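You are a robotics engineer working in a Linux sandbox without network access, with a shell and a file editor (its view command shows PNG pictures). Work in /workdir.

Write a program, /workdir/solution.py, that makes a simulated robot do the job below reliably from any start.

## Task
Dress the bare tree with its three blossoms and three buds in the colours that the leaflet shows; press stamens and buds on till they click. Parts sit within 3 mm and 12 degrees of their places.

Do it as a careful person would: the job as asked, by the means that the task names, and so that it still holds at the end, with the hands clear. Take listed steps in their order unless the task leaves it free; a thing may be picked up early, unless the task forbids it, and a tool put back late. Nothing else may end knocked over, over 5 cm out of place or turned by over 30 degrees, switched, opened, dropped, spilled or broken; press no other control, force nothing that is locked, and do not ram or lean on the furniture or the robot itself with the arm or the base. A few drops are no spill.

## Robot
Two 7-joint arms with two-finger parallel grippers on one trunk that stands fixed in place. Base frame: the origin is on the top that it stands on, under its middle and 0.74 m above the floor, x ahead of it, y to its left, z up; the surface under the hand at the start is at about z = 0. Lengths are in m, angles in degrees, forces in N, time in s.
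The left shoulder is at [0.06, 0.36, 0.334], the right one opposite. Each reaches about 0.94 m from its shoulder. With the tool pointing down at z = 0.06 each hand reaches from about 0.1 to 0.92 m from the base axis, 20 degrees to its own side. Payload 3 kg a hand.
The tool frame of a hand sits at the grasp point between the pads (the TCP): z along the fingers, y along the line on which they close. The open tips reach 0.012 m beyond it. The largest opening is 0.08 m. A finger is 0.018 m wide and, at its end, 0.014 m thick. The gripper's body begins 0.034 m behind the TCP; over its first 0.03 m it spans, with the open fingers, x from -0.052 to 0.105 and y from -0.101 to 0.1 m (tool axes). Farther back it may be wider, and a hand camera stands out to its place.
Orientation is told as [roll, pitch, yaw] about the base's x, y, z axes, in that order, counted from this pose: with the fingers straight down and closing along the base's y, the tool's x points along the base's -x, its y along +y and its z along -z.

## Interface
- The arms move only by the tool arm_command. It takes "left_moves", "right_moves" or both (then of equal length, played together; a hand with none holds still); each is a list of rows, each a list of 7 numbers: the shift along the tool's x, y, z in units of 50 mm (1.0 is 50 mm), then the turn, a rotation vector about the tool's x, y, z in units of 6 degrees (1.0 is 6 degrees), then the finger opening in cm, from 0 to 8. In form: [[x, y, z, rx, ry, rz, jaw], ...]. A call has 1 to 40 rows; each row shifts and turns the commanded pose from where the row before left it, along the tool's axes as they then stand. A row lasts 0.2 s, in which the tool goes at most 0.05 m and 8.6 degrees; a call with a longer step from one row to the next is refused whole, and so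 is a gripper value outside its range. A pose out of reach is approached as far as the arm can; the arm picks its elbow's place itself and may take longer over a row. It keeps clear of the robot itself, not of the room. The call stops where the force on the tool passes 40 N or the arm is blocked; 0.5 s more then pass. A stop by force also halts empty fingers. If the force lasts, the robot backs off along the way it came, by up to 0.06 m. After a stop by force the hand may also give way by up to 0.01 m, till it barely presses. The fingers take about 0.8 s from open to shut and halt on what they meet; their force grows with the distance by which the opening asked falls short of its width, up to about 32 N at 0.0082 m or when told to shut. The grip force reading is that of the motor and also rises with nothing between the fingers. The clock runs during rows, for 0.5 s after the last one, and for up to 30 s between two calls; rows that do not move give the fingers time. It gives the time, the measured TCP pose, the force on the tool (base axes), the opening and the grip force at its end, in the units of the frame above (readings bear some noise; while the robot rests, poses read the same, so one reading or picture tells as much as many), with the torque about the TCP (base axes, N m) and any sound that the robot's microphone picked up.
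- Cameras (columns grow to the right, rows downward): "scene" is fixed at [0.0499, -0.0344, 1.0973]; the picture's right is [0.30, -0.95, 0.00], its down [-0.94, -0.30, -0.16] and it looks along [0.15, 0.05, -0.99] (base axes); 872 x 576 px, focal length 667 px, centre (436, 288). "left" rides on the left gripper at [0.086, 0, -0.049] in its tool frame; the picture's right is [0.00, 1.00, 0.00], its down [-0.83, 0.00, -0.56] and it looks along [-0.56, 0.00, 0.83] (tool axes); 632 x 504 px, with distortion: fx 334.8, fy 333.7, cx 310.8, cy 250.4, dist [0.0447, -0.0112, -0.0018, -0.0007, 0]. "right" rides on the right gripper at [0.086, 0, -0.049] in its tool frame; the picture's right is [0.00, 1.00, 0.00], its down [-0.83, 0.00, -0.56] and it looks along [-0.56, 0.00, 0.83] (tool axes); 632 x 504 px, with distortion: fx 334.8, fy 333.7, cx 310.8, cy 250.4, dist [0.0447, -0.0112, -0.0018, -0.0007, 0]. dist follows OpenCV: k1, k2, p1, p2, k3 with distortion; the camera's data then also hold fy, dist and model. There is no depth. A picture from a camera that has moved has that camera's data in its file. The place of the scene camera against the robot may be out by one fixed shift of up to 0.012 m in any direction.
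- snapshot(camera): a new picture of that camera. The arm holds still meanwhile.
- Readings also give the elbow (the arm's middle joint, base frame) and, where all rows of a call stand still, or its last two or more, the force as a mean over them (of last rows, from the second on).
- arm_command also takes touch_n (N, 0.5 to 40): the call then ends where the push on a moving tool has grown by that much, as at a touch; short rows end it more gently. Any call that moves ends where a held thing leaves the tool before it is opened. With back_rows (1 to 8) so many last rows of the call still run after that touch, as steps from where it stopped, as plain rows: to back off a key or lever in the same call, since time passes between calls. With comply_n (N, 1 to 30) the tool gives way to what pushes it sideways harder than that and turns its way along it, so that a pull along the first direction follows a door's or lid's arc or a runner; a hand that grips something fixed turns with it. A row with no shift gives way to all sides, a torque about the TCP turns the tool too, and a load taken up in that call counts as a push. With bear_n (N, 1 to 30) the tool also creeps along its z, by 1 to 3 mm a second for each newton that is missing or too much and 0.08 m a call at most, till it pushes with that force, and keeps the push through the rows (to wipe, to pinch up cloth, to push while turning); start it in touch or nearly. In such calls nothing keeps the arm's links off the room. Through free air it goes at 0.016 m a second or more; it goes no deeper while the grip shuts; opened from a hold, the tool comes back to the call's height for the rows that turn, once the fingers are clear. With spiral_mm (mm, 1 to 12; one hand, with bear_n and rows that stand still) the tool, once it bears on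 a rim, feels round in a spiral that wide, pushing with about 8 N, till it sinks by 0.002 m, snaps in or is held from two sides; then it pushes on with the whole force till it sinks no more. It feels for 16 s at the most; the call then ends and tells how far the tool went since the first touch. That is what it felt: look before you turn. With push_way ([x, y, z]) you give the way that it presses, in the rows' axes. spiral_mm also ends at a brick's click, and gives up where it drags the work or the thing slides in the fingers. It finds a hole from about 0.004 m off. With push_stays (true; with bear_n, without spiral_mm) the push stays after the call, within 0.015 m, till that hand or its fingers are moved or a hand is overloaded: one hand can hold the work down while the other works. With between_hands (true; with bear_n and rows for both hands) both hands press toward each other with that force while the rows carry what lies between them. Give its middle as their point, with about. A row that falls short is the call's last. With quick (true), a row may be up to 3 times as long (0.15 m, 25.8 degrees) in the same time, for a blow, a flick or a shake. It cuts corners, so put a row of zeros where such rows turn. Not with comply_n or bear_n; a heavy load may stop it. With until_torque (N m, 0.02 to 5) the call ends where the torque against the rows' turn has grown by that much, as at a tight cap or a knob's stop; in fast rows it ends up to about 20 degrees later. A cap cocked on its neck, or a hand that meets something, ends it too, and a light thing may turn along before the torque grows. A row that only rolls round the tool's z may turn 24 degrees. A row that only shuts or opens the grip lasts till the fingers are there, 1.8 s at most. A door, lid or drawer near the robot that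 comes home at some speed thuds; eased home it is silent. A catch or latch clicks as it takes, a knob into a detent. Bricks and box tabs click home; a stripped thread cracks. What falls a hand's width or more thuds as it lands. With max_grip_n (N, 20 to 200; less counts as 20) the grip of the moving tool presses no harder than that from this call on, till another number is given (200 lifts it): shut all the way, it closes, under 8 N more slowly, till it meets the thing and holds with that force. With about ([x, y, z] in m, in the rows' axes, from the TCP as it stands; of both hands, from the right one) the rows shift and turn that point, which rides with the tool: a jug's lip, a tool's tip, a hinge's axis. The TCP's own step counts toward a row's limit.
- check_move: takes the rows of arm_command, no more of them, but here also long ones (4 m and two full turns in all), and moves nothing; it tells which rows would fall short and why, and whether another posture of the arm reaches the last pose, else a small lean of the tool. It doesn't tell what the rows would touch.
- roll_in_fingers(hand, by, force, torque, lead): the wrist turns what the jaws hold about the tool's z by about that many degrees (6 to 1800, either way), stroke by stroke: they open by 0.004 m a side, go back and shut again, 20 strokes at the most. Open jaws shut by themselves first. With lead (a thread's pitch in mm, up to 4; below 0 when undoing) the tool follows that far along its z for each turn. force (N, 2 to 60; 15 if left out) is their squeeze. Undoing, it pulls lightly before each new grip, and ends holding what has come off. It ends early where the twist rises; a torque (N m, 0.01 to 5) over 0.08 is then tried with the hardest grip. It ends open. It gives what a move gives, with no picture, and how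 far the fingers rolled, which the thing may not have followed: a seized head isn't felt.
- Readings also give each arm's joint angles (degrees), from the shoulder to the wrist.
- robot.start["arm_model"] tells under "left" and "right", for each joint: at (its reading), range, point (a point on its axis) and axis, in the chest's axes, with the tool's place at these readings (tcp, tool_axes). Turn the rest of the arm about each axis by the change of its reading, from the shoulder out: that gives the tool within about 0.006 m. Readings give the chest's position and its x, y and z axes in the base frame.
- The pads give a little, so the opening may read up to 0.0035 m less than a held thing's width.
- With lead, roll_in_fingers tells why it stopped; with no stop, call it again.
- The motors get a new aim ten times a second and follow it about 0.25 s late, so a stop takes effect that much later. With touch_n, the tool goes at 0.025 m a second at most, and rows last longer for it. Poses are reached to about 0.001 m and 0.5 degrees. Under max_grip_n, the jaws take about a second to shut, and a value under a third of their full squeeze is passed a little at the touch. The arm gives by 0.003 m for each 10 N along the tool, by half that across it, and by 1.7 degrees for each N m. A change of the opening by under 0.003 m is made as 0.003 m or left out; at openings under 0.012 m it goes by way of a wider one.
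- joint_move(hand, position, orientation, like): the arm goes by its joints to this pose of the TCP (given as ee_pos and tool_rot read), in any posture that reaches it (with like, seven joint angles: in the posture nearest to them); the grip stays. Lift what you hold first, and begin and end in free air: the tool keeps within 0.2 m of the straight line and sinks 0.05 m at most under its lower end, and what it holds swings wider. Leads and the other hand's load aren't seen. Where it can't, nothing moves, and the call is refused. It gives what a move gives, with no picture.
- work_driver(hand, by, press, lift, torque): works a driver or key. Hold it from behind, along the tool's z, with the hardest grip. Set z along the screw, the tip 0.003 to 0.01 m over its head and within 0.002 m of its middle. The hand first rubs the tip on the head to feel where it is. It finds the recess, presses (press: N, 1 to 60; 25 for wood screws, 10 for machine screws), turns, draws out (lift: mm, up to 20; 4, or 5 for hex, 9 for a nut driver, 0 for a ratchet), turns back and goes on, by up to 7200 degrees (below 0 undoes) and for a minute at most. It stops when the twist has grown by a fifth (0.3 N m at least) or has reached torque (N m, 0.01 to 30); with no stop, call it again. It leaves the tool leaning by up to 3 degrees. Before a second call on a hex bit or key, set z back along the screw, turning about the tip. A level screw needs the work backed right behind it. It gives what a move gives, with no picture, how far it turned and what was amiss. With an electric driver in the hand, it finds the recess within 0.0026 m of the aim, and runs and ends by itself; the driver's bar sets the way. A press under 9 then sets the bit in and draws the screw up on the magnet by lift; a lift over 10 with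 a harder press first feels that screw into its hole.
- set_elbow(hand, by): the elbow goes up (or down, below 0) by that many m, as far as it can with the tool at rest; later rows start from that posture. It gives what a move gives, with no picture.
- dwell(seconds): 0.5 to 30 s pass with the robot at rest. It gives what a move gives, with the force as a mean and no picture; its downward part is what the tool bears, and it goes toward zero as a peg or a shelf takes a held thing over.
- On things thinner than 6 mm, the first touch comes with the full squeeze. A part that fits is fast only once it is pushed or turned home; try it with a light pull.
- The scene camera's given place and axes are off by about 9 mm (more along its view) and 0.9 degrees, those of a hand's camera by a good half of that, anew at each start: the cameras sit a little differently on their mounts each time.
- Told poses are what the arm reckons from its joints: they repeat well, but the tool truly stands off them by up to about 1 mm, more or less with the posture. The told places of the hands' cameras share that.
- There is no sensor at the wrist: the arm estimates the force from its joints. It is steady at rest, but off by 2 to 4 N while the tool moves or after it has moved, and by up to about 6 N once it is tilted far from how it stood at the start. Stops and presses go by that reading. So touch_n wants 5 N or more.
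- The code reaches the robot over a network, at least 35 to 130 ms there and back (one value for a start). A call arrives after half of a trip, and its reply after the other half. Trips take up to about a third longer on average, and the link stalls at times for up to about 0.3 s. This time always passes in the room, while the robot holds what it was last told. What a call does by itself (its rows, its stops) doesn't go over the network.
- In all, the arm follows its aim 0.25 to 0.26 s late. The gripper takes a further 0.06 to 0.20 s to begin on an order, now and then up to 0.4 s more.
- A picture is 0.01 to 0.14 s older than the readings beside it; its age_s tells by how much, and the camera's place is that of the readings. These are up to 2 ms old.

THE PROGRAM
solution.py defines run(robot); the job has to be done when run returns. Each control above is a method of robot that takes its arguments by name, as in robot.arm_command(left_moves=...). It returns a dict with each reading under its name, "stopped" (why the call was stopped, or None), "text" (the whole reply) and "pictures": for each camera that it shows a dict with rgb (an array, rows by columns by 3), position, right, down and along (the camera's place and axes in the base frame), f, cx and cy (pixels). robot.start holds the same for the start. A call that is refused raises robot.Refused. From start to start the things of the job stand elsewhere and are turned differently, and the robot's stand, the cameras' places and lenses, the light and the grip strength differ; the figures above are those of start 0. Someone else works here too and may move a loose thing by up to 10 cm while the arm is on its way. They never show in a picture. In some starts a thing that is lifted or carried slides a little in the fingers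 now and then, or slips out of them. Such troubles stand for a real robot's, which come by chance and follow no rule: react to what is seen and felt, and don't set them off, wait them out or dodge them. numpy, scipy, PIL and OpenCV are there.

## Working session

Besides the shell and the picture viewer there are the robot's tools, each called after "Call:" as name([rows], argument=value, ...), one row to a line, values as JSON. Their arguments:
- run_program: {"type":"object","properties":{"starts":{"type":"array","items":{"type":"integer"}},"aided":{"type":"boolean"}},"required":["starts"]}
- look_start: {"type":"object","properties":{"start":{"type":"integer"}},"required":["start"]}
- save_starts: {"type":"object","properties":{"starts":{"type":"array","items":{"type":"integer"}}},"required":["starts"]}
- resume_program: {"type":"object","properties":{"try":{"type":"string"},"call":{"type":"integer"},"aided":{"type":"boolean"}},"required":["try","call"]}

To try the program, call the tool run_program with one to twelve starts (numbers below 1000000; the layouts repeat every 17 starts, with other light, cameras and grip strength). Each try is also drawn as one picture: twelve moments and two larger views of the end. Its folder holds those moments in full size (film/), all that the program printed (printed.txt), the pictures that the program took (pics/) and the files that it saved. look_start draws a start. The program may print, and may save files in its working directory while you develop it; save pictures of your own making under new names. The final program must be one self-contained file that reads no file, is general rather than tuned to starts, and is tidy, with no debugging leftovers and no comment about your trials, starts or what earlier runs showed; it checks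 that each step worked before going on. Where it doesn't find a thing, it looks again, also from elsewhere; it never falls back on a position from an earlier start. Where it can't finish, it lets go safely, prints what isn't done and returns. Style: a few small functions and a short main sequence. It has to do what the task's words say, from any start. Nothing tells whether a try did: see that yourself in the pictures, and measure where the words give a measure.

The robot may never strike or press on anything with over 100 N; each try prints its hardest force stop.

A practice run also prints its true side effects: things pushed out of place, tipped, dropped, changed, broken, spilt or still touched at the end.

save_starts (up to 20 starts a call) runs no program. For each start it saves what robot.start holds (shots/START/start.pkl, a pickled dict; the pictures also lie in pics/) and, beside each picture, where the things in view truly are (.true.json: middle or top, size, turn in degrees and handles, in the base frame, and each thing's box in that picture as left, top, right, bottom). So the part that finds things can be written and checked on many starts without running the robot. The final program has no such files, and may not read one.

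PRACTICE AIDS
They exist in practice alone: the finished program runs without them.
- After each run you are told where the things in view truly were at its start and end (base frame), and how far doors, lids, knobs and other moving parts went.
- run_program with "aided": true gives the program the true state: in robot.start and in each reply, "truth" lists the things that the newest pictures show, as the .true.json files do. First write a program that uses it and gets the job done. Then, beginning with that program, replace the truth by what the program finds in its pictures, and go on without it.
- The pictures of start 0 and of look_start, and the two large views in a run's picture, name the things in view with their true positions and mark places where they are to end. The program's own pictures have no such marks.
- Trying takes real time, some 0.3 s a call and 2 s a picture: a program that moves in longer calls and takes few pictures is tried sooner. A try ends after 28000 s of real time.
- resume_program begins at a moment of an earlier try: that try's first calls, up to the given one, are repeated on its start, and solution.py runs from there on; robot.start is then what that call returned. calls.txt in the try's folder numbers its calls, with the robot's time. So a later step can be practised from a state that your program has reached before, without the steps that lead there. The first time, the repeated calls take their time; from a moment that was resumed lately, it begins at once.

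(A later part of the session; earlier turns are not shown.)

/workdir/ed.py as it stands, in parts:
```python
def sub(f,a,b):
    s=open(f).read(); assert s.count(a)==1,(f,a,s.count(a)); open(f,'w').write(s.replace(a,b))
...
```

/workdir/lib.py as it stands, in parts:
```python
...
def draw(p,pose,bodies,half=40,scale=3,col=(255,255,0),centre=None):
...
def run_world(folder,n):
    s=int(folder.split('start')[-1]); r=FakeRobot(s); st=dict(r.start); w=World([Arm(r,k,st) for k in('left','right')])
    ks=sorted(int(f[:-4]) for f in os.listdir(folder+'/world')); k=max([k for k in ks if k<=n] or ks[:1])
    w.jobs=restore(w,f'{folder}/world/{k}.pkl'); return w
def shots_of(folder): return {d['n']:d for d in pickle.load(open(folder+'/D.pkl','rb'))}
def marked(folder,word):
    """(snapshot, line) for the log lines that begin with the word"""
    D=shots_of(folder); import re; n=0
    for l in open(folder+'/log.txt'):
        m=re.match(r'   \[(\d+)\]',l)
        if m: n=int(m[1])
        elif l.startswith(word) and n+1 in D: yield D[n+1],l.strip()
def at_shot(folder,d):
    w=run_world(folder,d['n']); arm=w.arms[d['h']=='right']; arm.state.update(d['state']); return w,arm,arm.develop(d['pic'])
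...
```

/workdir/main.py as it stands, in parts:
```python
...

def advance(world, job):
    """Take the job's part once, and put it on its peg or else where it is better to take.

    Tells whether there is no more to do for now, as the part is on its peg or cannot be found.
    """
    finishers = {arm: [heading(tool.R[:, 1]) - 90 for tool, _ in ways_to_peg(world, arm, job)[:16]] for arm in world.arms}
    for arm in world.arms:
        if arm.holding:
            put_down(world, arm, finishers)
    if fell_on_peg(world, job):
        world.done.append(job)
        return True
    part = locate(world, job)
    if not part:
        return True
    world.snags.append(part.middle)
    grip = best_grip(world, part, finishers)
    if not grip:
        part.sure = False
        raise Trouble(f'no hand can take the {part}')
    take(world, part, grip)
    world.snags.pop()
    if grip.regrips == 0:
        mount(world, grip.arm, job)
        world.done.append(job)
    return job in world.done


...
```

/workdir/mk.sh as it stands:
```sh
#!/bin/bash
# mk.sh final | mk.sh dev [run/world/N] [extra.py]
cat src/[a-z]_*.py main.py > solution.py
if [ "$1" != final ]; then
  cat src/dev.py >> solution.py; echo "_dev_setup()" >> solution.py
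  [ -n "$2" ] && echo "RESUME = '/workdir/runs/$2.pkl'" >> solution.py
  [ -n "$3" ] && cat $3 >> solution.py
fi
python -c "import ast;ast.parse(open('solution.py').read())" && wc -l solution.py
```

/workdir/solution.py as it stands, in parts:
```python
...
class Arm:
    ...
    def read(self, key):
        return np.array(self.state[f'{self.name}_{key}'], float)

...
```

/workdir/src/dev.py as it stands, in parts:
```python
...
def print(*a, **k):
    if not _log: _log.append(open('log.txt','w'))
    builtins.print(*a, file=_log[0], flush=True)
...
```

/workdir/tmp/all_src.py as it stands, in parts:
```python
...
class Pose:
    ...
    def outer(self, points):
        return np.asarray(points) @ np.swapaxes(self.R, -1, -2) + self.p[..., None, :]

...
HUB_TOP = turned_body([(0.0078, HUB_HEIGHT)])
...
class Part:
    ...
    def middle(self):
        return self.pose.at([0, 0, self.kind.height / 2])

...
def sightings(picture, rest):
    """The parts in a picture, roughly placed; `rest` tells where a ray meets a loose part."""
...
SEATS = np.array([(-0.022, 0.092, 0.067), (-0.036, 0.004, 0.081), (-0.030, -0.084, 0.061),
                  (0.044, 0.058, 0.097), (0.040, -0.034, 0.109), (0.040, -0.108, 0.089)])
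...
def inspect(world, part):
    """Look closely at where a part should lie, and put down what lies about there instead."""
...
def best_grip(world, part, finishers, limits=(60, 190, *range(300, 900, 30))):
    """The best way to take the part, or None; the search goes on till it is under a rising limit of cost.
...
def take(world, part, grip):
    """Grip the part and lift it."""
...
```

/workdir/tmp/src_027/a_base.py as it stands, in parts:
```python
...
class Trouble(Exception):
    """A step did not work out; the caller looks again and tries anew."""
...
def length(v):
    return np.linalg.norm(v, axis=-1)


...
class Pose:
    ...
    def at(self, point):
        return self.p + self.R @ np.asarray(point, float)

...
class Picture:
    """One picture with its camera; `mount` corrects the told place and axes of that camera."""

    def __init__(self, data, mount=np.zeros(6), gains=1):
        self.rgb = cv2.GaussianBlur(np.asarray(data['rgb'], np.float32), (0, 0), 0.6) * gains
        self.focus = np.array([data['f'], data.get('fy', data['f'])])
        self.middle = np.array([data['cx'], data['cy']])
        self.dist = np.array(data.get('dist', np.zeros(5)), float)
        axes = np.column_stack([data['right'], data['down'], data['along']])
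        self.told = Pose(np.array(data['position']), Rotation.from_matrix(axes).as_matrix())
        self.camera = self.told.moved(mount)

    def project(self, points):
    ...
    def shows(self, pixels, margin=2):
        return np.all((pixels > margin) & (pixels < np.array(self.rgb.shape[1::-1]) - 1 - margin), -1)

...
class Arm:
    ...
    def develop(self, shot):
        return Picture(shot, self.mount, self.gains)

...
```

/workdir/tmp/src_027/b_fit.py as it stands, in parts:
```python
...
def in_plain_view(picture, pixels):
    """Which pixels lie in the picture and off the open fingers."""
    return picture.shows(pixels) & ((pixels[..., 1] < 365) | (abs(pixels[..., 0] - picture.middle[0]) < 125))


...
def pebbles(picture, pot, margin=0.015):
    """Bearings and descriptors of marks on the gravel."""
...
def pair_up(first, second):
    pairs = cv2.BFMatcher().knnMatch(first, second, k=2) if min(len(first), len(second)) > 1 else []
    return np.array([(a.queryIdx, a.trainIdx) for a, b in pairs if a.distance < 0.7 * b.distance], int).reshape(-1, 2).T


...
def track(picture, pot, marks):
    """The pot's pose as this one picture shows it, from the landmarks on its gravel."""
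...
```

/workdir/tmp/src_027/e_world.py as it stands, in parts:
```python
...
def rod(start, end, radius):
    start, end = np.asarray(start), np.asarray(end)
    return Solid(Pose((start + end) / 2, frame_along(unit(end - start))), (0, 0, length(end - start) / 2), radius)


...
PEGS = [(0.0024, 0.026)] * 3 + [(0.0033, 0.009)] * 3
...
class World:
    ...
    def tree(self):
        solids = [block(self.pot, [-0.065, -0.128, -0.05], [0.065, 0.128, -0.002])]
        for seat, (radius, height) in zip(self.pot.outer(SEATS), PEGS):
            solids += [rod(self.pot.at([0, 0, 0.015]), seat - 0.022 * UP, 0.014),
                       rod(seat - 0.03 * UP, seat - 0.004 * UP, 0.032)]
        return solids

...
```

```bash
cd /workdir; ls runs/029_start335/world; cat > why2.py <<'E'
from lib import *
import time,sys
for n in (398,470,620,700):
    w=run_world('runs/029_start335',n); print(n,[(str(p),p.middle.round(3).tolist(),p.sure) for p in w.loose])
E
OMP_NUM_THREADS=1 python why2.py
```

```text
141.pkl
182.pkl
224.pkl
267.pkl
343.pkl
398.pkl
468.pkl
47.pkl
515.pkl
558.pkl
616.pkl
693.pkl
70.pkl
93.pkl
398 [('yellow stamen', [0.175, -0.199, 0.009], False), ('pink bud', [0.245, -0.201, 0.018], False), ('pink bud', [0.495, -0.377, 0.018], False), ('pink bud', [0.372, -0.403, 0.018], False), ('white large ring', [0.181, -0.224, 0.009], False)]
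470 [('yellow stamen', [0.174, -0.201, 0.007], False), ('pink bud', [0.242, -0.201, 0.02], True), ('pink bud', [0.495, -0.377, 0.018], False), ('pink bud', [0.372, -0.403, 0.018], False), ('white large ring', [0.181, -0.224, 0.009], False), ('white large ring', [0.313, -0.179, 0.018], False)]
620 [('yellow stamen', [0.174, -0.201, 0.007], False), ('white large ring', [0.181, -0.224, 0.009], False), ('white large ring', [0.313, -0.179, 0.018], False)]
700 [('yellow stamen', [0.175, -0.202, 0.007], False), ('white large ring', [0.181, -0.224, 0.009], False), ('white large ring', [0.313, -0.179, 0.018], False)]
```

```bash
cd /workdir; grep -n LOOSE runs/029_start335/log.txt | cut -c1-700; cat > ph4.py <<'E'
from lib import *
import sys
folder=sys.argv[1]; D=shots_of(folder); ims=[]
for n,d in D.items():
    if n>int(sys.argv[2]): break
    w,arm,p=at_shot(folder,d)
    for s in sightings(p,w.rest):
        if s.kind.family=='ring' and s.middle[1]<-0.1:
            print(n,s,s.middle.round(3))
            if len(ims)<12: ims.append(draw(p,s.pose,[HUB_TOP],half=50,scale=3))
cv2.imwrite('tmp/ph.png',np.vstack([np.hstack((ims+[ims[0]*0]*12)[k:k+4]) for k in range(0,len(ims),4)]))
E
OMP_NUM_THREADS=1 python ph4.py runs/029_start335 470
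```

```text
30:LOOSE pink large ring [0.47 0.29], pink small ring [0.43 0.07], red large ring [0.39 0.32], white large ring [0.31 0.19], red small ring [0.27 0.37], white small ring [0.09 0.16], yellow stamen [ 0.31 -0.23], yellow stamen [ 0.18 -0.2 ], pink bud [ 0.25 -0.2 ], yellow stamen [ 0.49 -0.27], pink bud [ 0.5  -0.38], pink bud [ 0.37 -0.4 ]
35 white small ring [ 0.249 -0.221  0.016]
185 white large ring [ 0.181 -0.224  0.009]
404 white large ring [ 0.313 -0.179  0.018]
406 white large ring [ 0.31  -0.182  0.018]
414 white large ring [ 0.311 -0.182  0.018]
416 white large ring [ 0.309 -0.181  0.018]
425 white large ring [ 0.311 -0.181  0.018]
463 white large ring [ 0.31  -0.182  0.018]
```

View /workdir/tmp/ph.png

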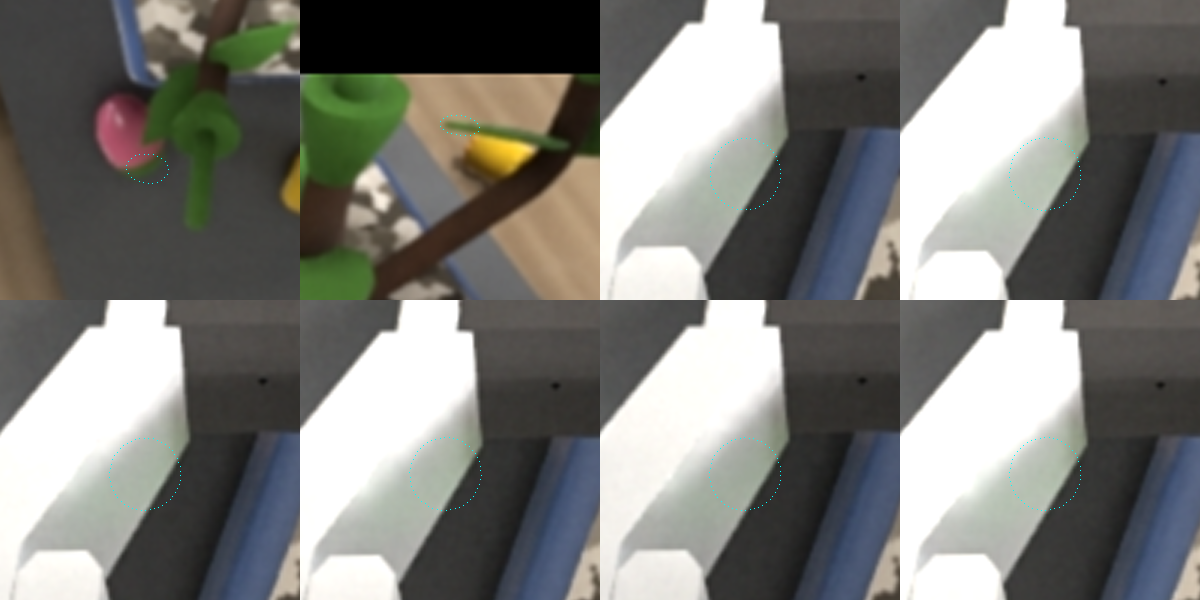

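```bash
cd /workdir; cat ed.py; python - <<'E'
from ed import *
sub('src/a_base.py','''    """One picture with its camera; `mount` corrects the told place and axes of that camera."""

    def __init__(self, data, mount=np.zeros(6), gains=1):
''','''    """One picture by a hand with this opening; `mount` corrects the told place and axes of its camera."""

    def __init__(self, data, mount, gains, opening):
        self.opening = opening
''')
sub('src/a_base.py','Picture(shot, self.mount, self.gains)','Picture(shot, self.mount, self.gains, self.width)')
sub('src/b_fit.py','''    """Which pixels lie in the picture and off the open fingers."""
    return picture.shows(pixels) & ((pixels[..., 1] < 365) | (abs(pixels[..., 0] - picture.middle[0]) < 125))
''','''    """Which pixels lie in the picture, above the fingers or between them."""
    between = abs(pixels[..., 0] - picture.middle[0]) < 1560 * picture.opening
    return picture.shows(pixels) & ((pixels[..., 1] < 365) | between)
''')
sub('main.py','''def advance(world, job):''','''def make_room(world, part):
    """Look at something that lies near a part which no hand can take, or take it away if it is truly there."""
    near = [other for other in world.loose if other is not part and length(other.middle - part.middle) < 0.12]
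    other = min(near, key=lambda other: length(other.middle - part.middle) * world.chance.uniform(1, 2), default=None)
    part.sure = False
    if other and not other.sure:
        inspect(world, other)
    elif other and (grip := best_grip(world, other, dict.fromkeys(world.arms, []))):
        take(world, other, grip)


def advance(world, job):''')
sub('main.py','''        part.sure = False
        raise Trouble(f'no hand''','''        make_room(world, part)
        raise Trouble(f'no hand''')
E
cat > ph5.py <<'E'
from lib import *
import sys,collections
for folder in sys.argv[1:]:
    D=shots_of(folder); out=[]
    for d,l in list(marked(folder,'   [')):
        pass
    import re
    n=0; tr=[]
    for l in open(folder+'/log.txt'):
        m=re.match(r'   \[(\d+)\]',l)
        if m: n=int(m[1])
        elif l.startswith('track') and n+1 in D: tr.append(n+1)
    for n in sorted(set(tr)):
        w,arm,p=at_shot(folder,D[n]); r=[]
        for o in (0.08,p.opening):
            p.opening=o; rays,signs=pebbles(p,w.pot,0.03); k=sum(pair_up(signs,known).shape[1] for _,known in w.marks)
            r.append((k,track(p,w.pot,w.marks).at(SEATS[1])))
        out.append((r[0][0],r[1][0],round(float(length(r[0][1]-r[1][1]))*1000,2)))
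    print(folder,out)
E
OMP_NUM_THREADS=1 python ph5.py runs/029_start335 runs/029_start337 runs/027_start307
```

```text
def sub(f,a,b):
    s=open(f).read(); assert s.count(a)==1,(f,a,s.count(a)); open(f,'w').write(s.replace(a,b))
def between(f,a,b,new):
    s=open(f).read(); i=s.index(a); k=s.index(b,i) if b else len(s); open(f,'w').write(s[:i]+new+s[k:])
runs/029_start335 [(381, 381, 0.0), (168, 168, 0.0), (470, 470, 0.0), (326, 326, 0.0), (285, 285, 0.0), (250, 250, 0.0), (172, 172, 0.0), (172, 172, 0.0), (237, 237, 0.0), (250, 250, 0.0), (167, 167, 0.0), (164, 164, 0.0), (173, 173, 0.0), (241, 241, 0.0), (259, 259, 0.0), (301, 301, 0.0), (327, 327, 0.0), (236, 236, 0.0), (232, 232, 0.0), (223, 216, 0.05), (223, 222, 0.04)]
runs/029_start337 [(207, 207, 0.0), (536, 536, 0.0), (427, 427, 0.0), (360, 360, 0.0), (334, 334, 0.0), (196, 196, 0.0), (159, 159, 0.0), (283, 283, 0.0), (328, 328, 0.0), (281, 281, 0.0), (285, 285, 0.0), (300, 300, 0.0), (276, 276, 0.0), (291, 291, 0.0), (297, 297, 0.0), (355, 355, 0.0), (395, 395, 0.0), (405, 405, 0.0), (418, 418, 0.0), (272, 272, 0.0), (278, 277, 0.03)]
runs/027_start307 [(343, 343, 0.0), (220, 220, 0.0), (555, 555, 0.0), (408, 408, 0.0), (402, 401, 0.01), (439, 439, 0.0), (256, 255, 0.01), (178, 178, 0.0), (195, 195, 0.0), (365, 365, 0.0), (383, 383, 0.0), (323, 323, 0.0), (260, 260, 0.0), (270, 268, 0.0), (263, 263, 0.0), (262, 262, 0.0), (313, 313, 0.0), (337, 337, 0.0), (318, 318, 0.0), (330, 330, 0.0), (477, 477, 0.0), (439, 439, 0.0), (328, 328, 0.0), (353, 353, 0.0), (289, 289, 0.0), (287, 287, 0.0)]
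```

```bash
cd /workdir; python - <<'E'
from ed import *
sub('main.py','''default=None)
    part.sure = False
    if other''','''default=None)
    if other''')
sub('main.py','''        take(world, other, grip)
''','''        take(world, other, grip)
    part.sure = False
''')
E
bash mk.sh dev 029_start335/world/398; sed -n 395,400p runs/029_start335/calls.txt | cut -c1-150
```

```text
1882 solution.py
395 579.0 s arm_command
396 580.0 s arm_command
397 581.4 s arm_command
398 581.5 s snapshot
399 586.2 s joint_move
400 588.5 s joint_move
```

Call:
resume_program(try="029_start335", call=398, aided=true)

```text
start 335: the program ran to its end; ended at 975 s after 260 calls; force stops 0; side effects: none; picture: runs/030_start335/film.png
truly, at the start (base frame, m): large petal ring middle [0.47, 0.286, 0.018], turned -65.0 degrees; small petal ring middle [0.09, 0.163, 0.008], turned 155.0 degrees; large petal ring middle [0.388, 0.317, 0.018], turned 92.0 degrees; small petal ring middle [0.426, 0.069, 0.017], turned 1.0 degrees; large petal ring middle [0.304, 0.186, 0.018], turned 24.0 degrees; small petal ring middle [0.271, 0.374, 0.008], turned -14.0 degrees; stamen middle [0.49, -0.272, 0.016], turned -155.0 degrees; flower bud middle [0.372, -0.404, 0.02], turned 93.0 degrees; stamen middle [0.175, -0.2, 0.007], turned -65.0 degrees; flower bud middle [0.246, -0.199, 0.02], turned 114.0 degrees; stamen middle [0.308, -0.233, 0.016], turned 102.0 degrees; flower bud middle [0.491, -0.374, 0.02], turned -28.0 degrees; blossom tree leaflet middle [0.625, -0.049, 0.133], turned -89.0 degrees; grey project board middle [0.35, -0.03, 0.005], turned -90.0 degrees; bare tree middle [0.322, -0.03, 0.087], turned -90.0 degrees
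truly, at the end (base frame, m): large petal ring middle [0.298, 0.062, 0.122], turned 56.0 degrees; small petal ring middle [0.298, 0.062, 0.13], turned 51.0 degrees; large petal ring middle [0.284, -0.026, 0.136], turned 127.0 degrees; small petal ring middle [0.284, -0.026, 0.144], turned 53.0 degrees; large petal ring middle [0.29, -0.114, 0.116], turned -88.0 degrees; small petal ring middle [0.29, -0.114, 0.124], turned -19.0 degrees; stamen middle [0.284, -0.026, 0.156], turned 14.0 degrees; flower bud middle [0.36, -0.064, 0.171], turned -24.0 degrees; stamen middle [0.29, -0.114, 0.136], turned -87.0 degrees; flower bud middle [0.36, -0.138, 0.151], turned 15.0 degrees; stamen middle [0.298, 0.062, 0.142], turned -11.0 degrees; flower bud middle [0.364, 0.028, 0.159], turned 180.0 degrees
```

```bash
cd /workdir; grep -E '^(JOB|RESULT|GRIP|Not|The|LOOSE|measure|sits|Try)' runs/030_start335/log.txt | cut -c1-200; bash mk.sh final
```

```text
JOBS ['pink large ring on peg 1', 'red large ring on peg 2', 'white large ring on peg 3', 'white small ring on peg 1', 'pink small ring on peg 2', 'red small ring on peg 3', 'yellow stamen on peg 1', 
JOB yellow stamen on peg 3
measure yellow stamen 0.92 [ 0.1745 -0.201   0.0072] [ 0.4223 -0.9027 -0.0823]
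measure pink bud 0.86 [ 0.2426 -0.2012  0.0196] [-0.2122  0.9755  0.0583]
measure yellow stamen 0.87 [ 0.1746 -0.2011  0.0075] [ 0.4405 -0.895   0.0706]
measure pink bud 0.8 [ 0.2426 -0.2012  0.0198] [-0.1855  0.9819  0.0386]
Trying again: no hand can take the yellow stamen.
GRIP yellow stamen [ 0.1697 -0.1913  0.0069] [ 0.4416 -0.8972  0.    ] left regrips 2 cost 345
measure yellow stamen 0.94 [0.3973 0.2072 0.0157] [ 0.4832 -0.8755  0.0048]
GRIP yellow stamen [0.3921 0.2167 0.0159] [ 0.4832 -0.8755 -0.    ] left regrips 1 cost 139
measure yellow stamen 0.82 [0.3957 0.2063 0.0191] [-0.0159 -0.0076  0.9998]
GRIP yellow stamen [0.3957 0.2063 0.009 ] [0. 0. 1.] left regrips 0 cost 24
Trying again: the yellow stamen has slipped out of the fingers.
measure yellow stamen 0.89 [0.4327 0.172  0.015 ] [0.9013 0.4281 0.0666]
GRIP yellow stamen [0.4229 0.1674 0.0159] [ 0.9033  0.4291 -0.    ] left regrips 1 cost 145
measure yellow stamen 0.79 [0.4384 0.2434 0.0189] [0.0105 0.0121 0.9999]
GRIP yellow stamen [0.4384 0.2434 0.009 ] [0. 0. 1.] left regrips 0 cost 25
sits yellow stamen on peg 3 True [0.6 0.2 0.3] 0.81
RESULT yellow stamen on peg 3 True
JOB pink bud on peg 4
measure pink bud 0.87 [ 0.4896 -0.3769  0.0201] [ 0.8864 -0.4623  0.0231]
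GRIP pink bud [ 0.476  -0.3698  0.0196] [ 0.8866 -0.4625  0.    ] right regrips 1 cost 142
measure pink bud 0.73 [ 0.5201 -0.4731  0.0164] [-0.0088 -0.0027  1.    ]
GRIP pink bud [ 0.5201 -0.4731  0.    ] [0. 0. 1.] right regrips 0 cost 29
sits pink bud on peg 4 True [ 0.5  0.  -1.1] 0.74
RESULT pink bud on peg 4 True
JOB pink bud on peg 5
measure pink bud 0.96 [ 0.3694 -0.405   0.0198] [0.1639 0.9865 0.0042]
GRIP pink bud [ 0.3669 -0.4202  0.0197] [0.1639 0.9865 0.0042] right regrips 1 cost 145
measure pink bud 0.88 [ 0.3985 -0.3499  0.0252] [ 0.0162 -0.0899  0.9958]
GRIP pink bud [ 0.3985 -0.3499  0.009 ] [0. 0. 1.] right regrips 0 cost 23
sits pink bud on peg 5 True [-0.3 -1.1 -0.2] 0.71
RESULT pink bud on peg 5 True
JOB pink bud on peg 6
GRIP pink bud [ 0.2455 -0.2163  0.0196] [-0.1856  0.9826 -0.    ] right regrips 2 cost 277
measure pink bud 0.94 [ 0.3992 -0.3525  0.0203] [ 0.6376  0.7703 -0.0084]
GRIP pink bud [ 0.3894 -0.3643  0.0196] [ 0.6376  0.7703 -0.    ] right regrips 1 cost 149
measure pink bud 0.87 [ 0.4392 -0.3489  0.0251] [ 0.0334 -0.0298  0.999 ]
GRIP pink bud [ 0.4392 -0.3489  0.009 ] [0. 0. 1.] right regrips 0 cost 25
sits pink bud on peg 6 True [ 0.9  0.2 -0.7] 0.74
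RESULT pink bud on peg 6 True
The tree is dressed.
1792 solution.py
```

```bash
cd /workdir; python - <<'E'
import ast,re,collections
s=open('solution.py').read(); t=ast.parse(s)
names=collections.Counter(re.findall(r'[A-Za-z_]\w*',s))
defs=[n.name for n in ast.walk(t) if isinstance(n,(ast.FunctionDef,ast.ClassDef))]+[x.id for n in t.body if isinstance(n,ast.Assign) for x in n.targets if isinstance(x,ast.Name)]
print('unused',[d for d in defs if names[d]<2])
for f in ast.walk(t):
    if isinstance(f,ast.FunctionDef):
        st={n.id for n in ast.walk(f) if isinstance(n,ast.Name) and isinstance(n.ctx,ast.Store)}|{a.arg for a in f.args.args}
        ld={n.id for n in ast.walk(f) if isinstance(n,ast.Name) and isinstance(n.ctx,ast.Load)}
        if st-ld-{'_','self'}: print(f.name,st-ld-{'_','self'})
print(max(map(len,s.split('\n'))), sorted(((f.end_lineno-f.lineno,f.name) for f in ast.walk(t) if isinstance(f,ast.FunctionDef)),reverse=True)[:6])
print(re.findall(r'\n{4,}.*',s))
print([l for l in s.split('\n') if '#' in l])
E
```

```text
unused ['__getitem__', '__matmul__']
tree {'height', 'radius'}
130 [(35, 'grips'), (25, 'advance'), (23, 'sightings'), (23, 'fit_outline'), (20, 'travel'), (20, 'take')]
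[]
['# ---------------------------------------------------------------- geometry', '# ---------------------------------------------------------------- arms', '# ---------------------------------------------------------------- fitting shapes to pictures', '# ---------------------------------------------------------------- the tree', '# ---------------------------------------------------------------- board and leaflet', '# ---------------------------------------------------------------- parts', '    profile: tuple     # (radius, height) pairs', '    hold: float        # the height at which it is gripped when it stands', '    side_hold: float   # the same when it lies', '    steady: float      # the tilt from which it still falls upright', "    rise: float        # how high its base sits over its peg's seat", '# ---------------------------------------------------------------- room to move', '# ---------------------------------------------------------------- looking', '# ---------------------------------------------------------------- taking parts and putting them down', '# ---------------------------------------------------------------- putting parts on the tree', '# ---------------------------------------------------------------- the job']
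```

```bash
cd /workdir; python - <<'E'
from ed import *
sub('src/e_world.py','''        for seat, (radius, height) in zip(self.pot.outer(SEATS), PEGS):
            solids += [rod(self''','''        for seat in self.pot.outer(SEATS):
            solids += [rod(self''')
E
bash mk.sh final; mkdir -p tmp/src_031; cp src/*.py main.py tmp/src_031/
```

```text
1792 solution.py
```

Call:
run_program(starts=[1003,1011,1012,1013,1014,1015])

```text
start 1003: the program ran to its end; ended at 1124 s after 744 calls; force stops 0; side effects: none; picture: runs/031_start1003/film.png
truly, at the start (base frame, m): large petal ring middle [0.392, 0.259, 0.014], turned 5.0 degrees; small petal ring middle [0.302, 0.036, 0.017], turned 83.0 degrees; large petal ring middle [0.478, -0.055, 0.018], turned 115.0 degrees; small petal ring middle [0.14, 0.071, 0.008], turned 23.0 degrees; large petal ring middle [0.429, 0.133, 0.018], turned 166.0 degrees; small petal ring middle [0.562, 0.155, 0.008], turned 114.0 degrees; stamen middle [0.123, -0.262, 0.007], turned 11.0 degrees; flower bud middle [0.529, -0.405, 0.011], turned -162.0 degrees; stamen middle [0.45, -0.306, 0.016], turned -102.0 degrees; flower bud middle [0.495, -0.285, 0.019], turned -97.0 degrees; stamen middle [0.525, -0.151, 0.007], turned 2.0 degrees; flower bud middle [0.28, -0.31, 0.019], turned 138.0 degrees; blossom tree leaflet middle [0.63, -0.13, 0.133], turned -90.0 degrees; bare tree middle [0.322, -0.13, 0.087], turned -90.0 degrees; grey project board middle [0.35, -0.13, 0.005], turned -90.0 degrees
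truly, at the end (base frame, m): large petal ring middle [0.297, -0.038, 0.122], turned -17.0 degrees; small petal ring middle [0.298, -0.038, 0.13], turned -3.0 degrees; large petal ring middle [0.283, -0.126, 0.136], turned 133.0 degrees; small petal ring middle [0.284, -0.126, 0.144], turned -17.0 degrees; large petal ring middle [0.29, -0.214, 0.116], turned -19.0 degrees; small petal ring middle [0.29, -0.214, 0.124], turned 54.0 degrees; stamen middle [0.284, -0.126, 0.156], turned 82.0 degrees; flower bud middle [0.364, -0.072, 0.159], turned 93.0 degrees; stamen middle [0.298, -0.038, 0.142], turned 79.0 degrees; flower bud middle [0.36, -0.238, 0.151], turned -158.0 degrees; stamen middle [0.29, -0.214, 0.136], turned 45.0 degrees; flower bud middle [0.36, -0.164, 0.171], turned -65.0 degrees
Trying again: the white small ring did not get down to its spot.
Trying again: the white small ring has slipped in the fingers.
Trying again: the pink bud has slipped out of the fingers.
Trying again: the right arm stopped on its way.
The tree is dressed.

start 1011: the program ran to its end; ended at 930 s after 634 calls; force stops 0; side effects: none; picture: runs/031_start1011/film.png
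truly, at the start (base frame, m): large petal ring middle [0.241, 0.506, 0.009], turned -70.0 degrees; small petal ring middle [0.208, 0.393, 0.017], turned 83.0 degrees; large petal ring middle [0.271, 0.295, 0.018], turned 34.0 degrees; small petal ring middle [0.491, 0.088, 0.017], turned 65.0 degrees; large petal ring middle [0.366, 0.536, 0.009], turned 153.0 degrees; small petal ring middle [0.413, 0.315, 0.017], turned 140.0 degrees; stamen middle [0.252, -0.306, 0.016], turned 156.0 degrees; flower bud middle [0.516, -0.268, 0.01], turned 24.0 degrees; stamen middle [0.201, -0.143, 0.016], turned -140.0 degrees; flower bud middle [0.457, -0.308, 0.019], turned 14.0 degrees; stamen middle [0.444, -0.097, 0.016], turned -127.0 degrees; flower bud middle [0.424, -0.183, 0.019], turned 100.0 degrees; blossom tree leaflet middle [0.63, 0.07, 0.133], turned -90.0 degrees
truly, at the end (base frame, m): large petal ring middle [0.298, 0.162, 0.122], turned 56.0 degrees; small petal ring middle [0.298, 0.162, 0.13], turned -90.0 degrees; large petal ring middle [0.284, 0.074, 0.136], turned -16.0 degrees; small petal ring middle [0.284, 0.074, 0.144], turned 56.0 degrees; large petal ring middle [0.29, -0.014, 0.116], turned 128.0 degrees; small petal ring middle [0.29, -0.014, 0.124], turned 125.0 degrees; stamen middle [0.298, 0.162, 0.142], turned -66.0 degrees; flower bud middle [0.36, 0.036, 0.171], turned -51.0 degrees; stamen middle [0.284, 0.074, 0.156], turned -21.0 degrees; flower bud middle [0.36, -0.038, 0.151], turned 56.0 degrees; stamen middle [0.29, -0.014, 0.136], turned -27.0 degrees; flower bud middle [0.364, 0.128, 0.159], turned 106.0 degrees
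The tree is dressed.

start 1012: the program ran to its end; ended at 870 s after 584 calls; force stops 0; side effects: none; picture: runs/031_start1012/film.png
truly, at the start (base frame, m): large petal ring middle [0.48, 0.058, 0.018], turned 83.0 degrees; small petal ring middle [0.201, 0.358, 0.012], turned -8.0 degrees; large petal ring middle [0.409, 0.393, 0.009], turned -124.0 degrees; small petal ring middle [0.189, 0.278, 0.01], turned 95.0 degrees; large petal ring middle [0.302, 0.156, 0.018], turned 34.0 degrees; small petal ring middle [0.447, 0.194, 0.017], turned 80.0 degrees; stamen middle [0.466, -0.154, 0.016], turned 95.0 degrees; flower bud middle [0.325, -0.316, 0.019], turned 165.0 degrees; stamen middle [0.498, -0.015, 0.016], turned 154.0 degrees; flower bud middle [0.415, -0.384, 0.019], turned -98.0 degrees; stamen middle [0.177, -0.123, 0.007], turned 35.0 degrees; flower bud middle [0.251, -0.251, 0.019], turned -95.0 degrees; blossom tree leaflet middle [0.631, -0.052, 0.133], turned -91.0 degrees; bare tree middle [0.322, -0.03, 0.087], turned -90.0 degrees; grey project board middle [0.35, -0.03, 0.005], turned -90.0 degrees
truly, at the end (base frame, m): large petal ring middle [0.298, 0.061, 0.122], turned 54.0 degrees; small petal ring middle [0.298, 0.061, 0.13], turned -164.0 degrees; large petal ring middle [0.284, -0.027, 0.136], turned 126.0 degrees; small petal ring middle [0.284, -0.026, 0.144], turned 128.0 degrees; large petal ring middle [0.29, -0.114, 0.116], turned -81.0 degrees; small petal ring middle [0.29, -0.114, 0.124], turned -89.0 degrees; stamen middle [0.284, -0.026, 0.156], turned -48.0 degrees; flower bud middle [0.36, -0.064, 0.171], turned -52.0 degrees; stamen middle [0.29, -0.114, 0.136], turned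 -13.0 degrees; flower bud middle [0.364, 0.028, 0.159], turned 8.0 degrees; stamen middle [0.298, 0.062, 0.142], turned -62.0 degrees; flower bud middle [0.36, -0.138, 0.151], turned -15.0 degrees
The tree is dressed.

start 1013: the program ran to its end; ended at 969 s after 628 calls; force stops 0; side effects: none; picture: runs/031_start1013/film.png
truly, at the start (base frame, m): large petal ring middle [0.454, 0.414, 0.009], turned -47.0 degrees; small petal ring middle [0.059, 0.226, 0.008], turned -51.0 degrees; large petal ring middle [0.588, 0.288, 0.009], turned 161.0 degrees; small petal ring middle [0.462, 0.043, 0.017], turned -109.0 degrees; large petal ring middle [0.149, 0.12, 0.009], turned -175.0 degrees; small petal ring middle [0.323, 0.34, 0.017], turned 155.0 degrees; stamen middle [0.397, -0.427, 0.007], turned 118.0 degrees; flower bud middle [0.388, -0.372, 0.02], turned 44.0 degrees; stamen middle [0.177, -0.089, 0.007], turned 35.0 degrees; flower bud middle [0.145, -0.219, 0.011], turned 25.0 degrees; stamen middle [0.317, -0.43, 0.007], turned -83.0 degrees; flower bud middle [0.22, -0.152, 0.02], turned 137.0 degrees; blossom tree leaflet middle [0.624, 0.005, 0.133], turned -88.0 degrees; bare tree middle [0.322, -0.03, 0.087], turned -90.0 degrees; grey project board middle [0.35, -0.03, 0.005], turned -90.0 degrees
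truly, at the end (base frame, m): large petal ring middle [0.298, 0.062, 0.122], turned -162.0 degrees; small petal ring middle [0.299, 0.062, 0.13], turned -17.0 degrees; large petal ring middle [0.284, -0.025, 0.136], turned 56.0 degrees; small petal ring middle [0.284, -0.026, 0.144], turned -89.0 degrees; large petal ring middle [0.291, -0.114, 0.116], turned 130.0 degrees; small petal ring middle [0.291, -0.114, 0.124], turned -90.0 degrees; stamen middle [0.29, -0.114, 0.136], turned -1.0 degrees; flower bud middle [0.364, 0.028, 0.159], turned 20.0 degrees; stamen middle [0.284, -0.026, 0.156], turned -33.0 degrees; flower bud middle [0.36, -0.064, 0.171], turned 167.0 degrees; stamen middle [0.298, 0.062, 0.142], turned -41.0 degrees; flower bud middle [0.36, -0.138, 0.151], turned -19.0 degrees
The tree is dressed.

start 1014: the program ran to its end; ended at 921 s after 625 calls; force stops 0; side effects: none; picture: runs/031_start1014/film.png
truly, at the start (base frame, m): large petal ring middle [0.143, 0.103, 0.009], turned 49.0 degrees; small petal ring middle [0.441, 0.071, 0.017], turned 160.0 degrees; large petal ring middle [0.287, 0.398, 0.009], turned -150.0 degrees; small petal ring middle [0.378, 0.34, 0.017], turned -90.0 degrees; large petal ring middle [0.036, 0.197, 0.009], turned 68.0 degrees; small petal ring middle [0.437, 0.154, 0.017], turned 158.0 degrees; stamen middle [0.271, -0.395, 0.016], turned 111.0 degrees; flower bud middle [0.416, -0.162, 0.02], turned 32.0 degrees; stamen middle [0.429, -0.116, 0.016], turned -33.0 degrees; flower bud middle [0.477, -0.304, 0.02], turned 98.0 degrees; stamen middle [0.206, -0.336, 0.016], turned 147.0 degrees; flower bud middle [0.526, -0.36, 0.01], turned -85.0 degrees; blossom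 tree leaflet middle [0.62, 0.003, 0.133], turned -90.0 degrees; bare tree middle [0.322, -0.03, 0.087], turned -90.0 degrees; grey project board middle [0.35, -0.03, 0.005], turned -90.0 degrees
truly, at the end (base frame, m): large petal ring middle [0.298, 0.061, 0.122], turned -161.0 degrees; small petal ring middle [0.298, 0.062, 0.13], turned 126.0 degrees; large petal ring middle [0.284, -0.026, 0.136], turned 125.0 degrees; small petal ring middle [0.284, -0.026, 0.144], turned 130.0 degrees; large petal ring middle [0.29, -0.114, 0.116], turned -20.0 degrees; small petal ring middle [0.29, -0.114, 0.124], turned 128.0 degrees; stamen middle [0.298, 0.062, 0.142], turned -87.0 degrees; flower bud middle [0.36, -0.138, 0.151], turned 16.0 degrees; stamen middle [0.29, -0.114, 0.136], turned 59.0 degrees; flower bud middle [0.36, -0.064, 0.171], turned 31.0 degrees; stamen middle [0.284, -0.026, 0.156], turned 20.0 degrees; flower bud middle [0.364, 0.028, 0.159], turned 138.0 degrees
The tree is dressed.

start 1015: the program ran to its end; ended at 1935 s after 835 calls; force stops 0; side effects: none; picture: runs/031_start1015/film.png
truly, at the start (base frame, m): large petal ring middle [0.47, 0.286, 0.018], turned -65.0 degrees; small petal ring middle [0.09, 0.163, 0.008], turned 155.0 degrees; large petal ring middle [0.388, 0.317, 0.018], turned 92.0 degrees; small petal ring middle [0.426, 0.069, 0.017], turned 1.0 degrees; large petal ring middle [0.304, 0.186, 0.018], turned 24.0 degrees; small petal ring middle [0.271, 0.374, 0.008], turned -14.0 degrees; stamen middle [0.49, -0.273, 0.016], turned -155.0 degrees; flower bud middle [0.372, -0.405, 0.02], turned 93.0 degrees; stamen middle [0.175, -0.2, 0.007], turned -65.0 degrees;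 flower bud middle [0.246, -0.199, 0.02], turned 114.0 degrees; stamen middle [0.307, -0.233, 0.016], turned 102.0 degrees; flower bud middle [0.491, -0.374, 0.02], turned -28.0 degrees; blossom tree leaflet middle [0.625, -0.05, 0.133], turned -89.0 degrees; bare tree middle [0.322, -0.03, 0.087], turned -90.0 degrees; grey project board middle [0.35, -0.03, 0.005], turned -90.0 degrees
truly, at the end (base frame, m): large petal ring middle [0.299, 0.062, 0.122], turned 55.0 degrees; small petal ring middle [0.298, 0.062, 0.13], turned -165.0 degrees; large petal ring middle [0.284, -0.026, 0.136], turned -18.0 degrees; small petal ring middle [0.284, -0.026, 0.144], turned -17.0 degrees; large petal ring middle [0.29, -0.114, 0.116], turned 54.0 degrees; small petal ring middle [0.29, -0.114, 0.124], turned 129.0 degrees; stamen middle [0.29, -0.114, 0.136], turned -1.0 degrees; flower bud middle [0.364, 0.028, 0.159], turned -30.0 degrees; stamen middle [0.284, -0.026, 0.156], turned -97.0 degrees; flower bud middle [0.36, -0.064, 0.171], turned 56.0 degrees; stamen middle [0.298, 0.062, 0.142], turned 25.0 degrees; flower bud middle [0.657, -0.269, 0.01], turned -132.0 degrees
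Trying again: the pink bud has slipped out of the fingers.
Trying again: no hand can take the pink bud.
Trying again: no hand can take the pink bud.
Trying again: no hand can take the pink bud.
Trying again: no hand can take the pink bud.
Trying again: no hand can take the pink bud.
Trying again: no hand can take the pink bud.
Trying again: no hand can take the pink bud.
Trying again: no hand can take the pink bud.
Trying again: no hand can take the pink bud.
Trying again: no hand can take the pink bud.
Trying again: no hand can take the pink bud.
Trying again: no hand can take the pink bud.
Trying again: no hand can take the pink bud.
Trying again: no hand can take the pink bud.
Trying again: no hand can take the pink bud.
Trying again: no hand can take the pink bud.
Trying again: no hand can take the pink bud.
Trying again: no hand can take the pink bud.
Trying again: no hand can take the pink bud.
Trying again: no hand can take the pink bud.
Trying again: no hand can take the pink bud.
Trying again: no hand can take the pink bud.
Trying again: no hand can take the pink bud.
Trying again: no hand can take the pink bud.
Trying again: no hand can take the pink bud.
Trying again: no hand can take the pink bud.
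Trying again: no hand can take the pink bud.
Trying again: no hand can take the pink bud.
Trying again: no hand can take the pink bud.
Trying again: no hand can take the pink bud.
Trying again: no hand can take the pink bud.
Trying again: no hand can take the pink bud.
Trying again: no hand can take the pink bud.
Trying again: no hand can take the pink bud.
Trying again: no hand can take the pink bud.
Trying again: no hand can take the pink bud.
Trying again: no hand can take the pink bud.
Trying again: no hand can take the pink bud.
Trying again: no hand can take the pink bud.
Trying again: no hand can take the pink bud.
Trying again: no hand can take the pink bud.
Trying again: no hand can take the pink bud.
Not done: pink bud on peg 6.
```

```bash
cd /workdir; ls runs/031_start1015 | head; ls runs/031_start1015/pics | wc -l; ls runs/031_start1015/pics | grep png | tr '\n' ' ' | cut -c1-2500; cat sheetp.py; head -5 runs/031_start1015/calls.txt; cat runs/031_start1015/printed.txt | head -5
```

```text
calls.txt
film
film.png
pics
printed.txt
solution.py
434
000_left.png 000_right.png 000_scene.png 006_left.png 008_left.png 010_left.png 013_left.png 016_right.png 019_right.png 021_right.png 023_right.png 026_right.png 028_right.png 031_right.png 033_right.png 035_right.png 038_right.png 042_left.png 044_left.png 047_left.png 049_left.png 051_left.png 054_left.png 056_left.png 060_left.png 062_left.png 068_left.png 079_left.png 087_left.png 090_left.png 092_left.png 097_left.png 109_left.png 115_left.png 120_left.png 122_left.png 128_right.png 139_right.png 145_right.png 150_left.png 152_left.png 155_left.png 171_left.png 173_left.png 179_right.png 188_right.png 193_right.png 198_left.png 200_left.png 204_left.png 218_left.png 220_left.png 224_left.png 234_left.png 239_left.png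 243_left.png 245_left.png 248_left.png 260_left.png 262_left.png 268_right.png 280_right.png 286_right.png 289_right.png 292_right.png 295_right.png 307_right.png 309_right.png 314_left.png 337_left.png 340_left.png 345_right.png 352_right.png 360_right.png 363_right.png 367_right.png 375_left.png 389_right.png 392_right.png 396_right.png 408_right.png 410_right.png 416_left.png 425_left.png 436_left.png 440_right.png 443_right.png 446_right.png 458_right.png 460_right.png 464_right.png 473_right.png 482_right.png 484_right.png 486_right.png 490_right.png 497_right.png 499_right.png 501_right.png 503_right.png 506_right.png 518_right.png 521_right.png 526_left.png 536_left.png 545_left.png 549_right.png 552_right.png 555_right.png 578_left.png 580_left.png 584_left.png 595_left.png 597_left.png 601_left.png 613_left.png 622_left.png 626_right.png 628_right.png 630_right.png 632_right.png 636_left.png 638_left.png 640_left.png 643_right.png 645_right.png 647_right.png 650_left.png 652_left.png 654_left.png 656_left.png 659_right.png 661_right.png 663_right.png 665_right.png 667_right.png 670_right.png 673_right.png 676_right.png 678_right.png 681_right.png 683_right.png 686_right.png 689_right.png 692_right.png 694_right.png 697_right.png 699_right.png 703_right.png 706_right.png 710_right.png 712_right.png 716_right.png 718_right.png 722_right.png 725_right.png 728_right.png 730_right.png 733_right.png 735_right.png 739_right.png 742_right.png 746_right.png 748_right.png 751_right.png 753_right.png 756_right.png 759_right.png 762_right.png 764_right.png 767_right.png 769_right.png 772_right.png 775_right.png 779_right.png 781_right.png 784_right.png 786_right.png 790_right.png 793_right.png 797_right.png 799_right.png 802_right.png 804_r
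from lib import *
import sys
folder=sys.argv[1]; a,b=map(int,sys.argv[2:4]); S=saved(folder,a,b); sc=float(sys.argv[4]) if sys.argv[4:] else 0.5
ims=[]
for n,h,d in S:
    im=cv2.resize(np.ascontiguousarray(d['rgb'][...,::-1]),None,fx=sc,fy=sc,interpolation=cv2.INTER_AREA); cv2.putText(im,f"{n} {h[0]} {np.round(d['position'],2)}",(3,14),0,0.45,(0,255,255),1); ims.append(im)
c=int(1300//ims[0].shape[1])
while len(ims)%c: ims.append(ims[0]*0)
cv2.imwrite('tmp/sheet.png',np.vstack([np.hstack(ims[k:k+c]) for k in range(0,len(ims),c)]))
1 1.8 s arm_command
2 3.0 s arm_command
3 4.8 s joint_move
4 6.3 s joint_move
5 6.4 s snapshot
Trying again: the pink bud has slipped out of the fingers.
Trying again: no hand can take the pink bud.
Trying again: no hand can take the pink bud.
Trying again: no hand can take the pink bud.
Trying again: no hand can take the pink bud.
```

View /workdir/runs/031_start1015/film.png

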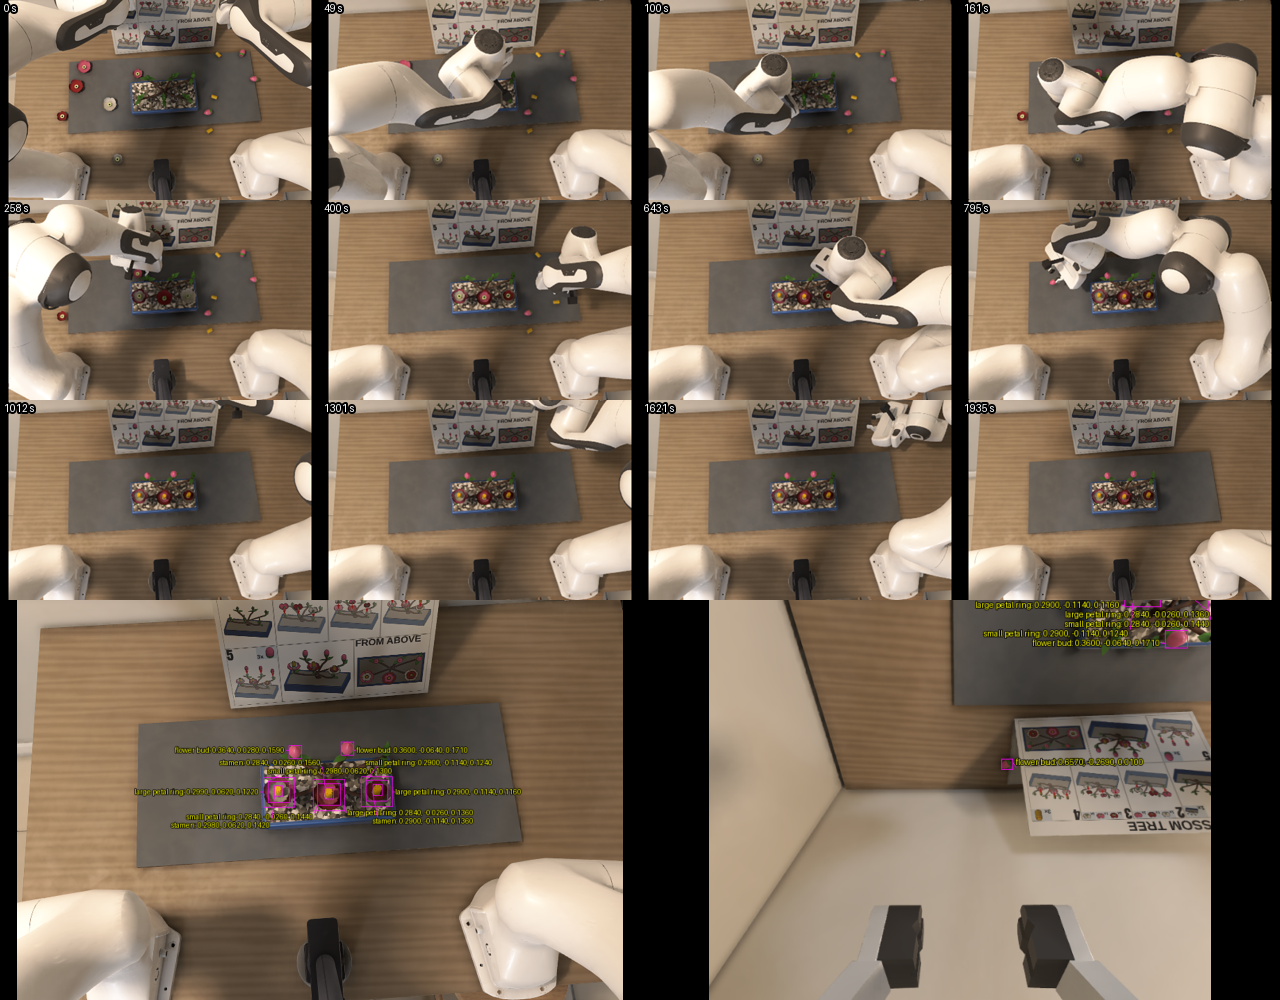

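```bash
cd /workdir; sed -i 's/def pic(s,d): return Picture(d\[.pic.\],C\[s,d\[.h.\]\]\[0\],W\[s\]\[.g.\]\[d\[.h.\]\])/def pic(s,d): return Picture(d["pic"],C[s,d["h"]][0],W[s]["g"][d["h"]],0.08)/' lib.py; OMP_NUM_THREADS=1 python sheetp.py runs/031_start1015 595 690 0.4; sed -n 590,632p runs/031_start1015/calls.txt | tr '\n' ';'
```

```text
590 899.2 s snapshot;591 901.5 s joint_move;592 901.6 s snapshot;593 903.7 s joint_move;594 906.2 s joint_move;595 906.3 s snapshot;596 908.3 s joint_move;597 908.5 s snapshot;598 911.1 s joint_move;599 911.3 s snapshot;600 913.0 s joint_move;601 913.2 s snapshot;602 915.7 s joint_move;603 917.6 s joint_move;604 917.8 s snapshot;605 919.9 s joint_move;606 920.0 s snapshot;607 922.6 s joint_move;608 922.7 s snapshot;609 924.7 s joint_move;610 924.8 s snapshot;611 927.1 s joint_move;612 927.2 s snapshot;613 930.3 s joint_move;614 932.0 s joint_move;615 932.1 s snapshot;616 948.4 s joint_move;617 948.6 s snapshot;618 952.6 s joint_move;619 954.0 s joint_move;620 954.1 s snapshot;621 970.5 s joint_move;622 970.7 s snapshot;623 972.1 s joint_move;624 974.9 s joint_move;625 975.1 s snapshot;626 991.1 s joint_move;627 991.3 s snapshot;628 994.9 s joint_move;629 996.4 s joint_move;630 996.5 s snapshot;631 1012.5 s joint_move;632 1012.6 s snapshot;
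```

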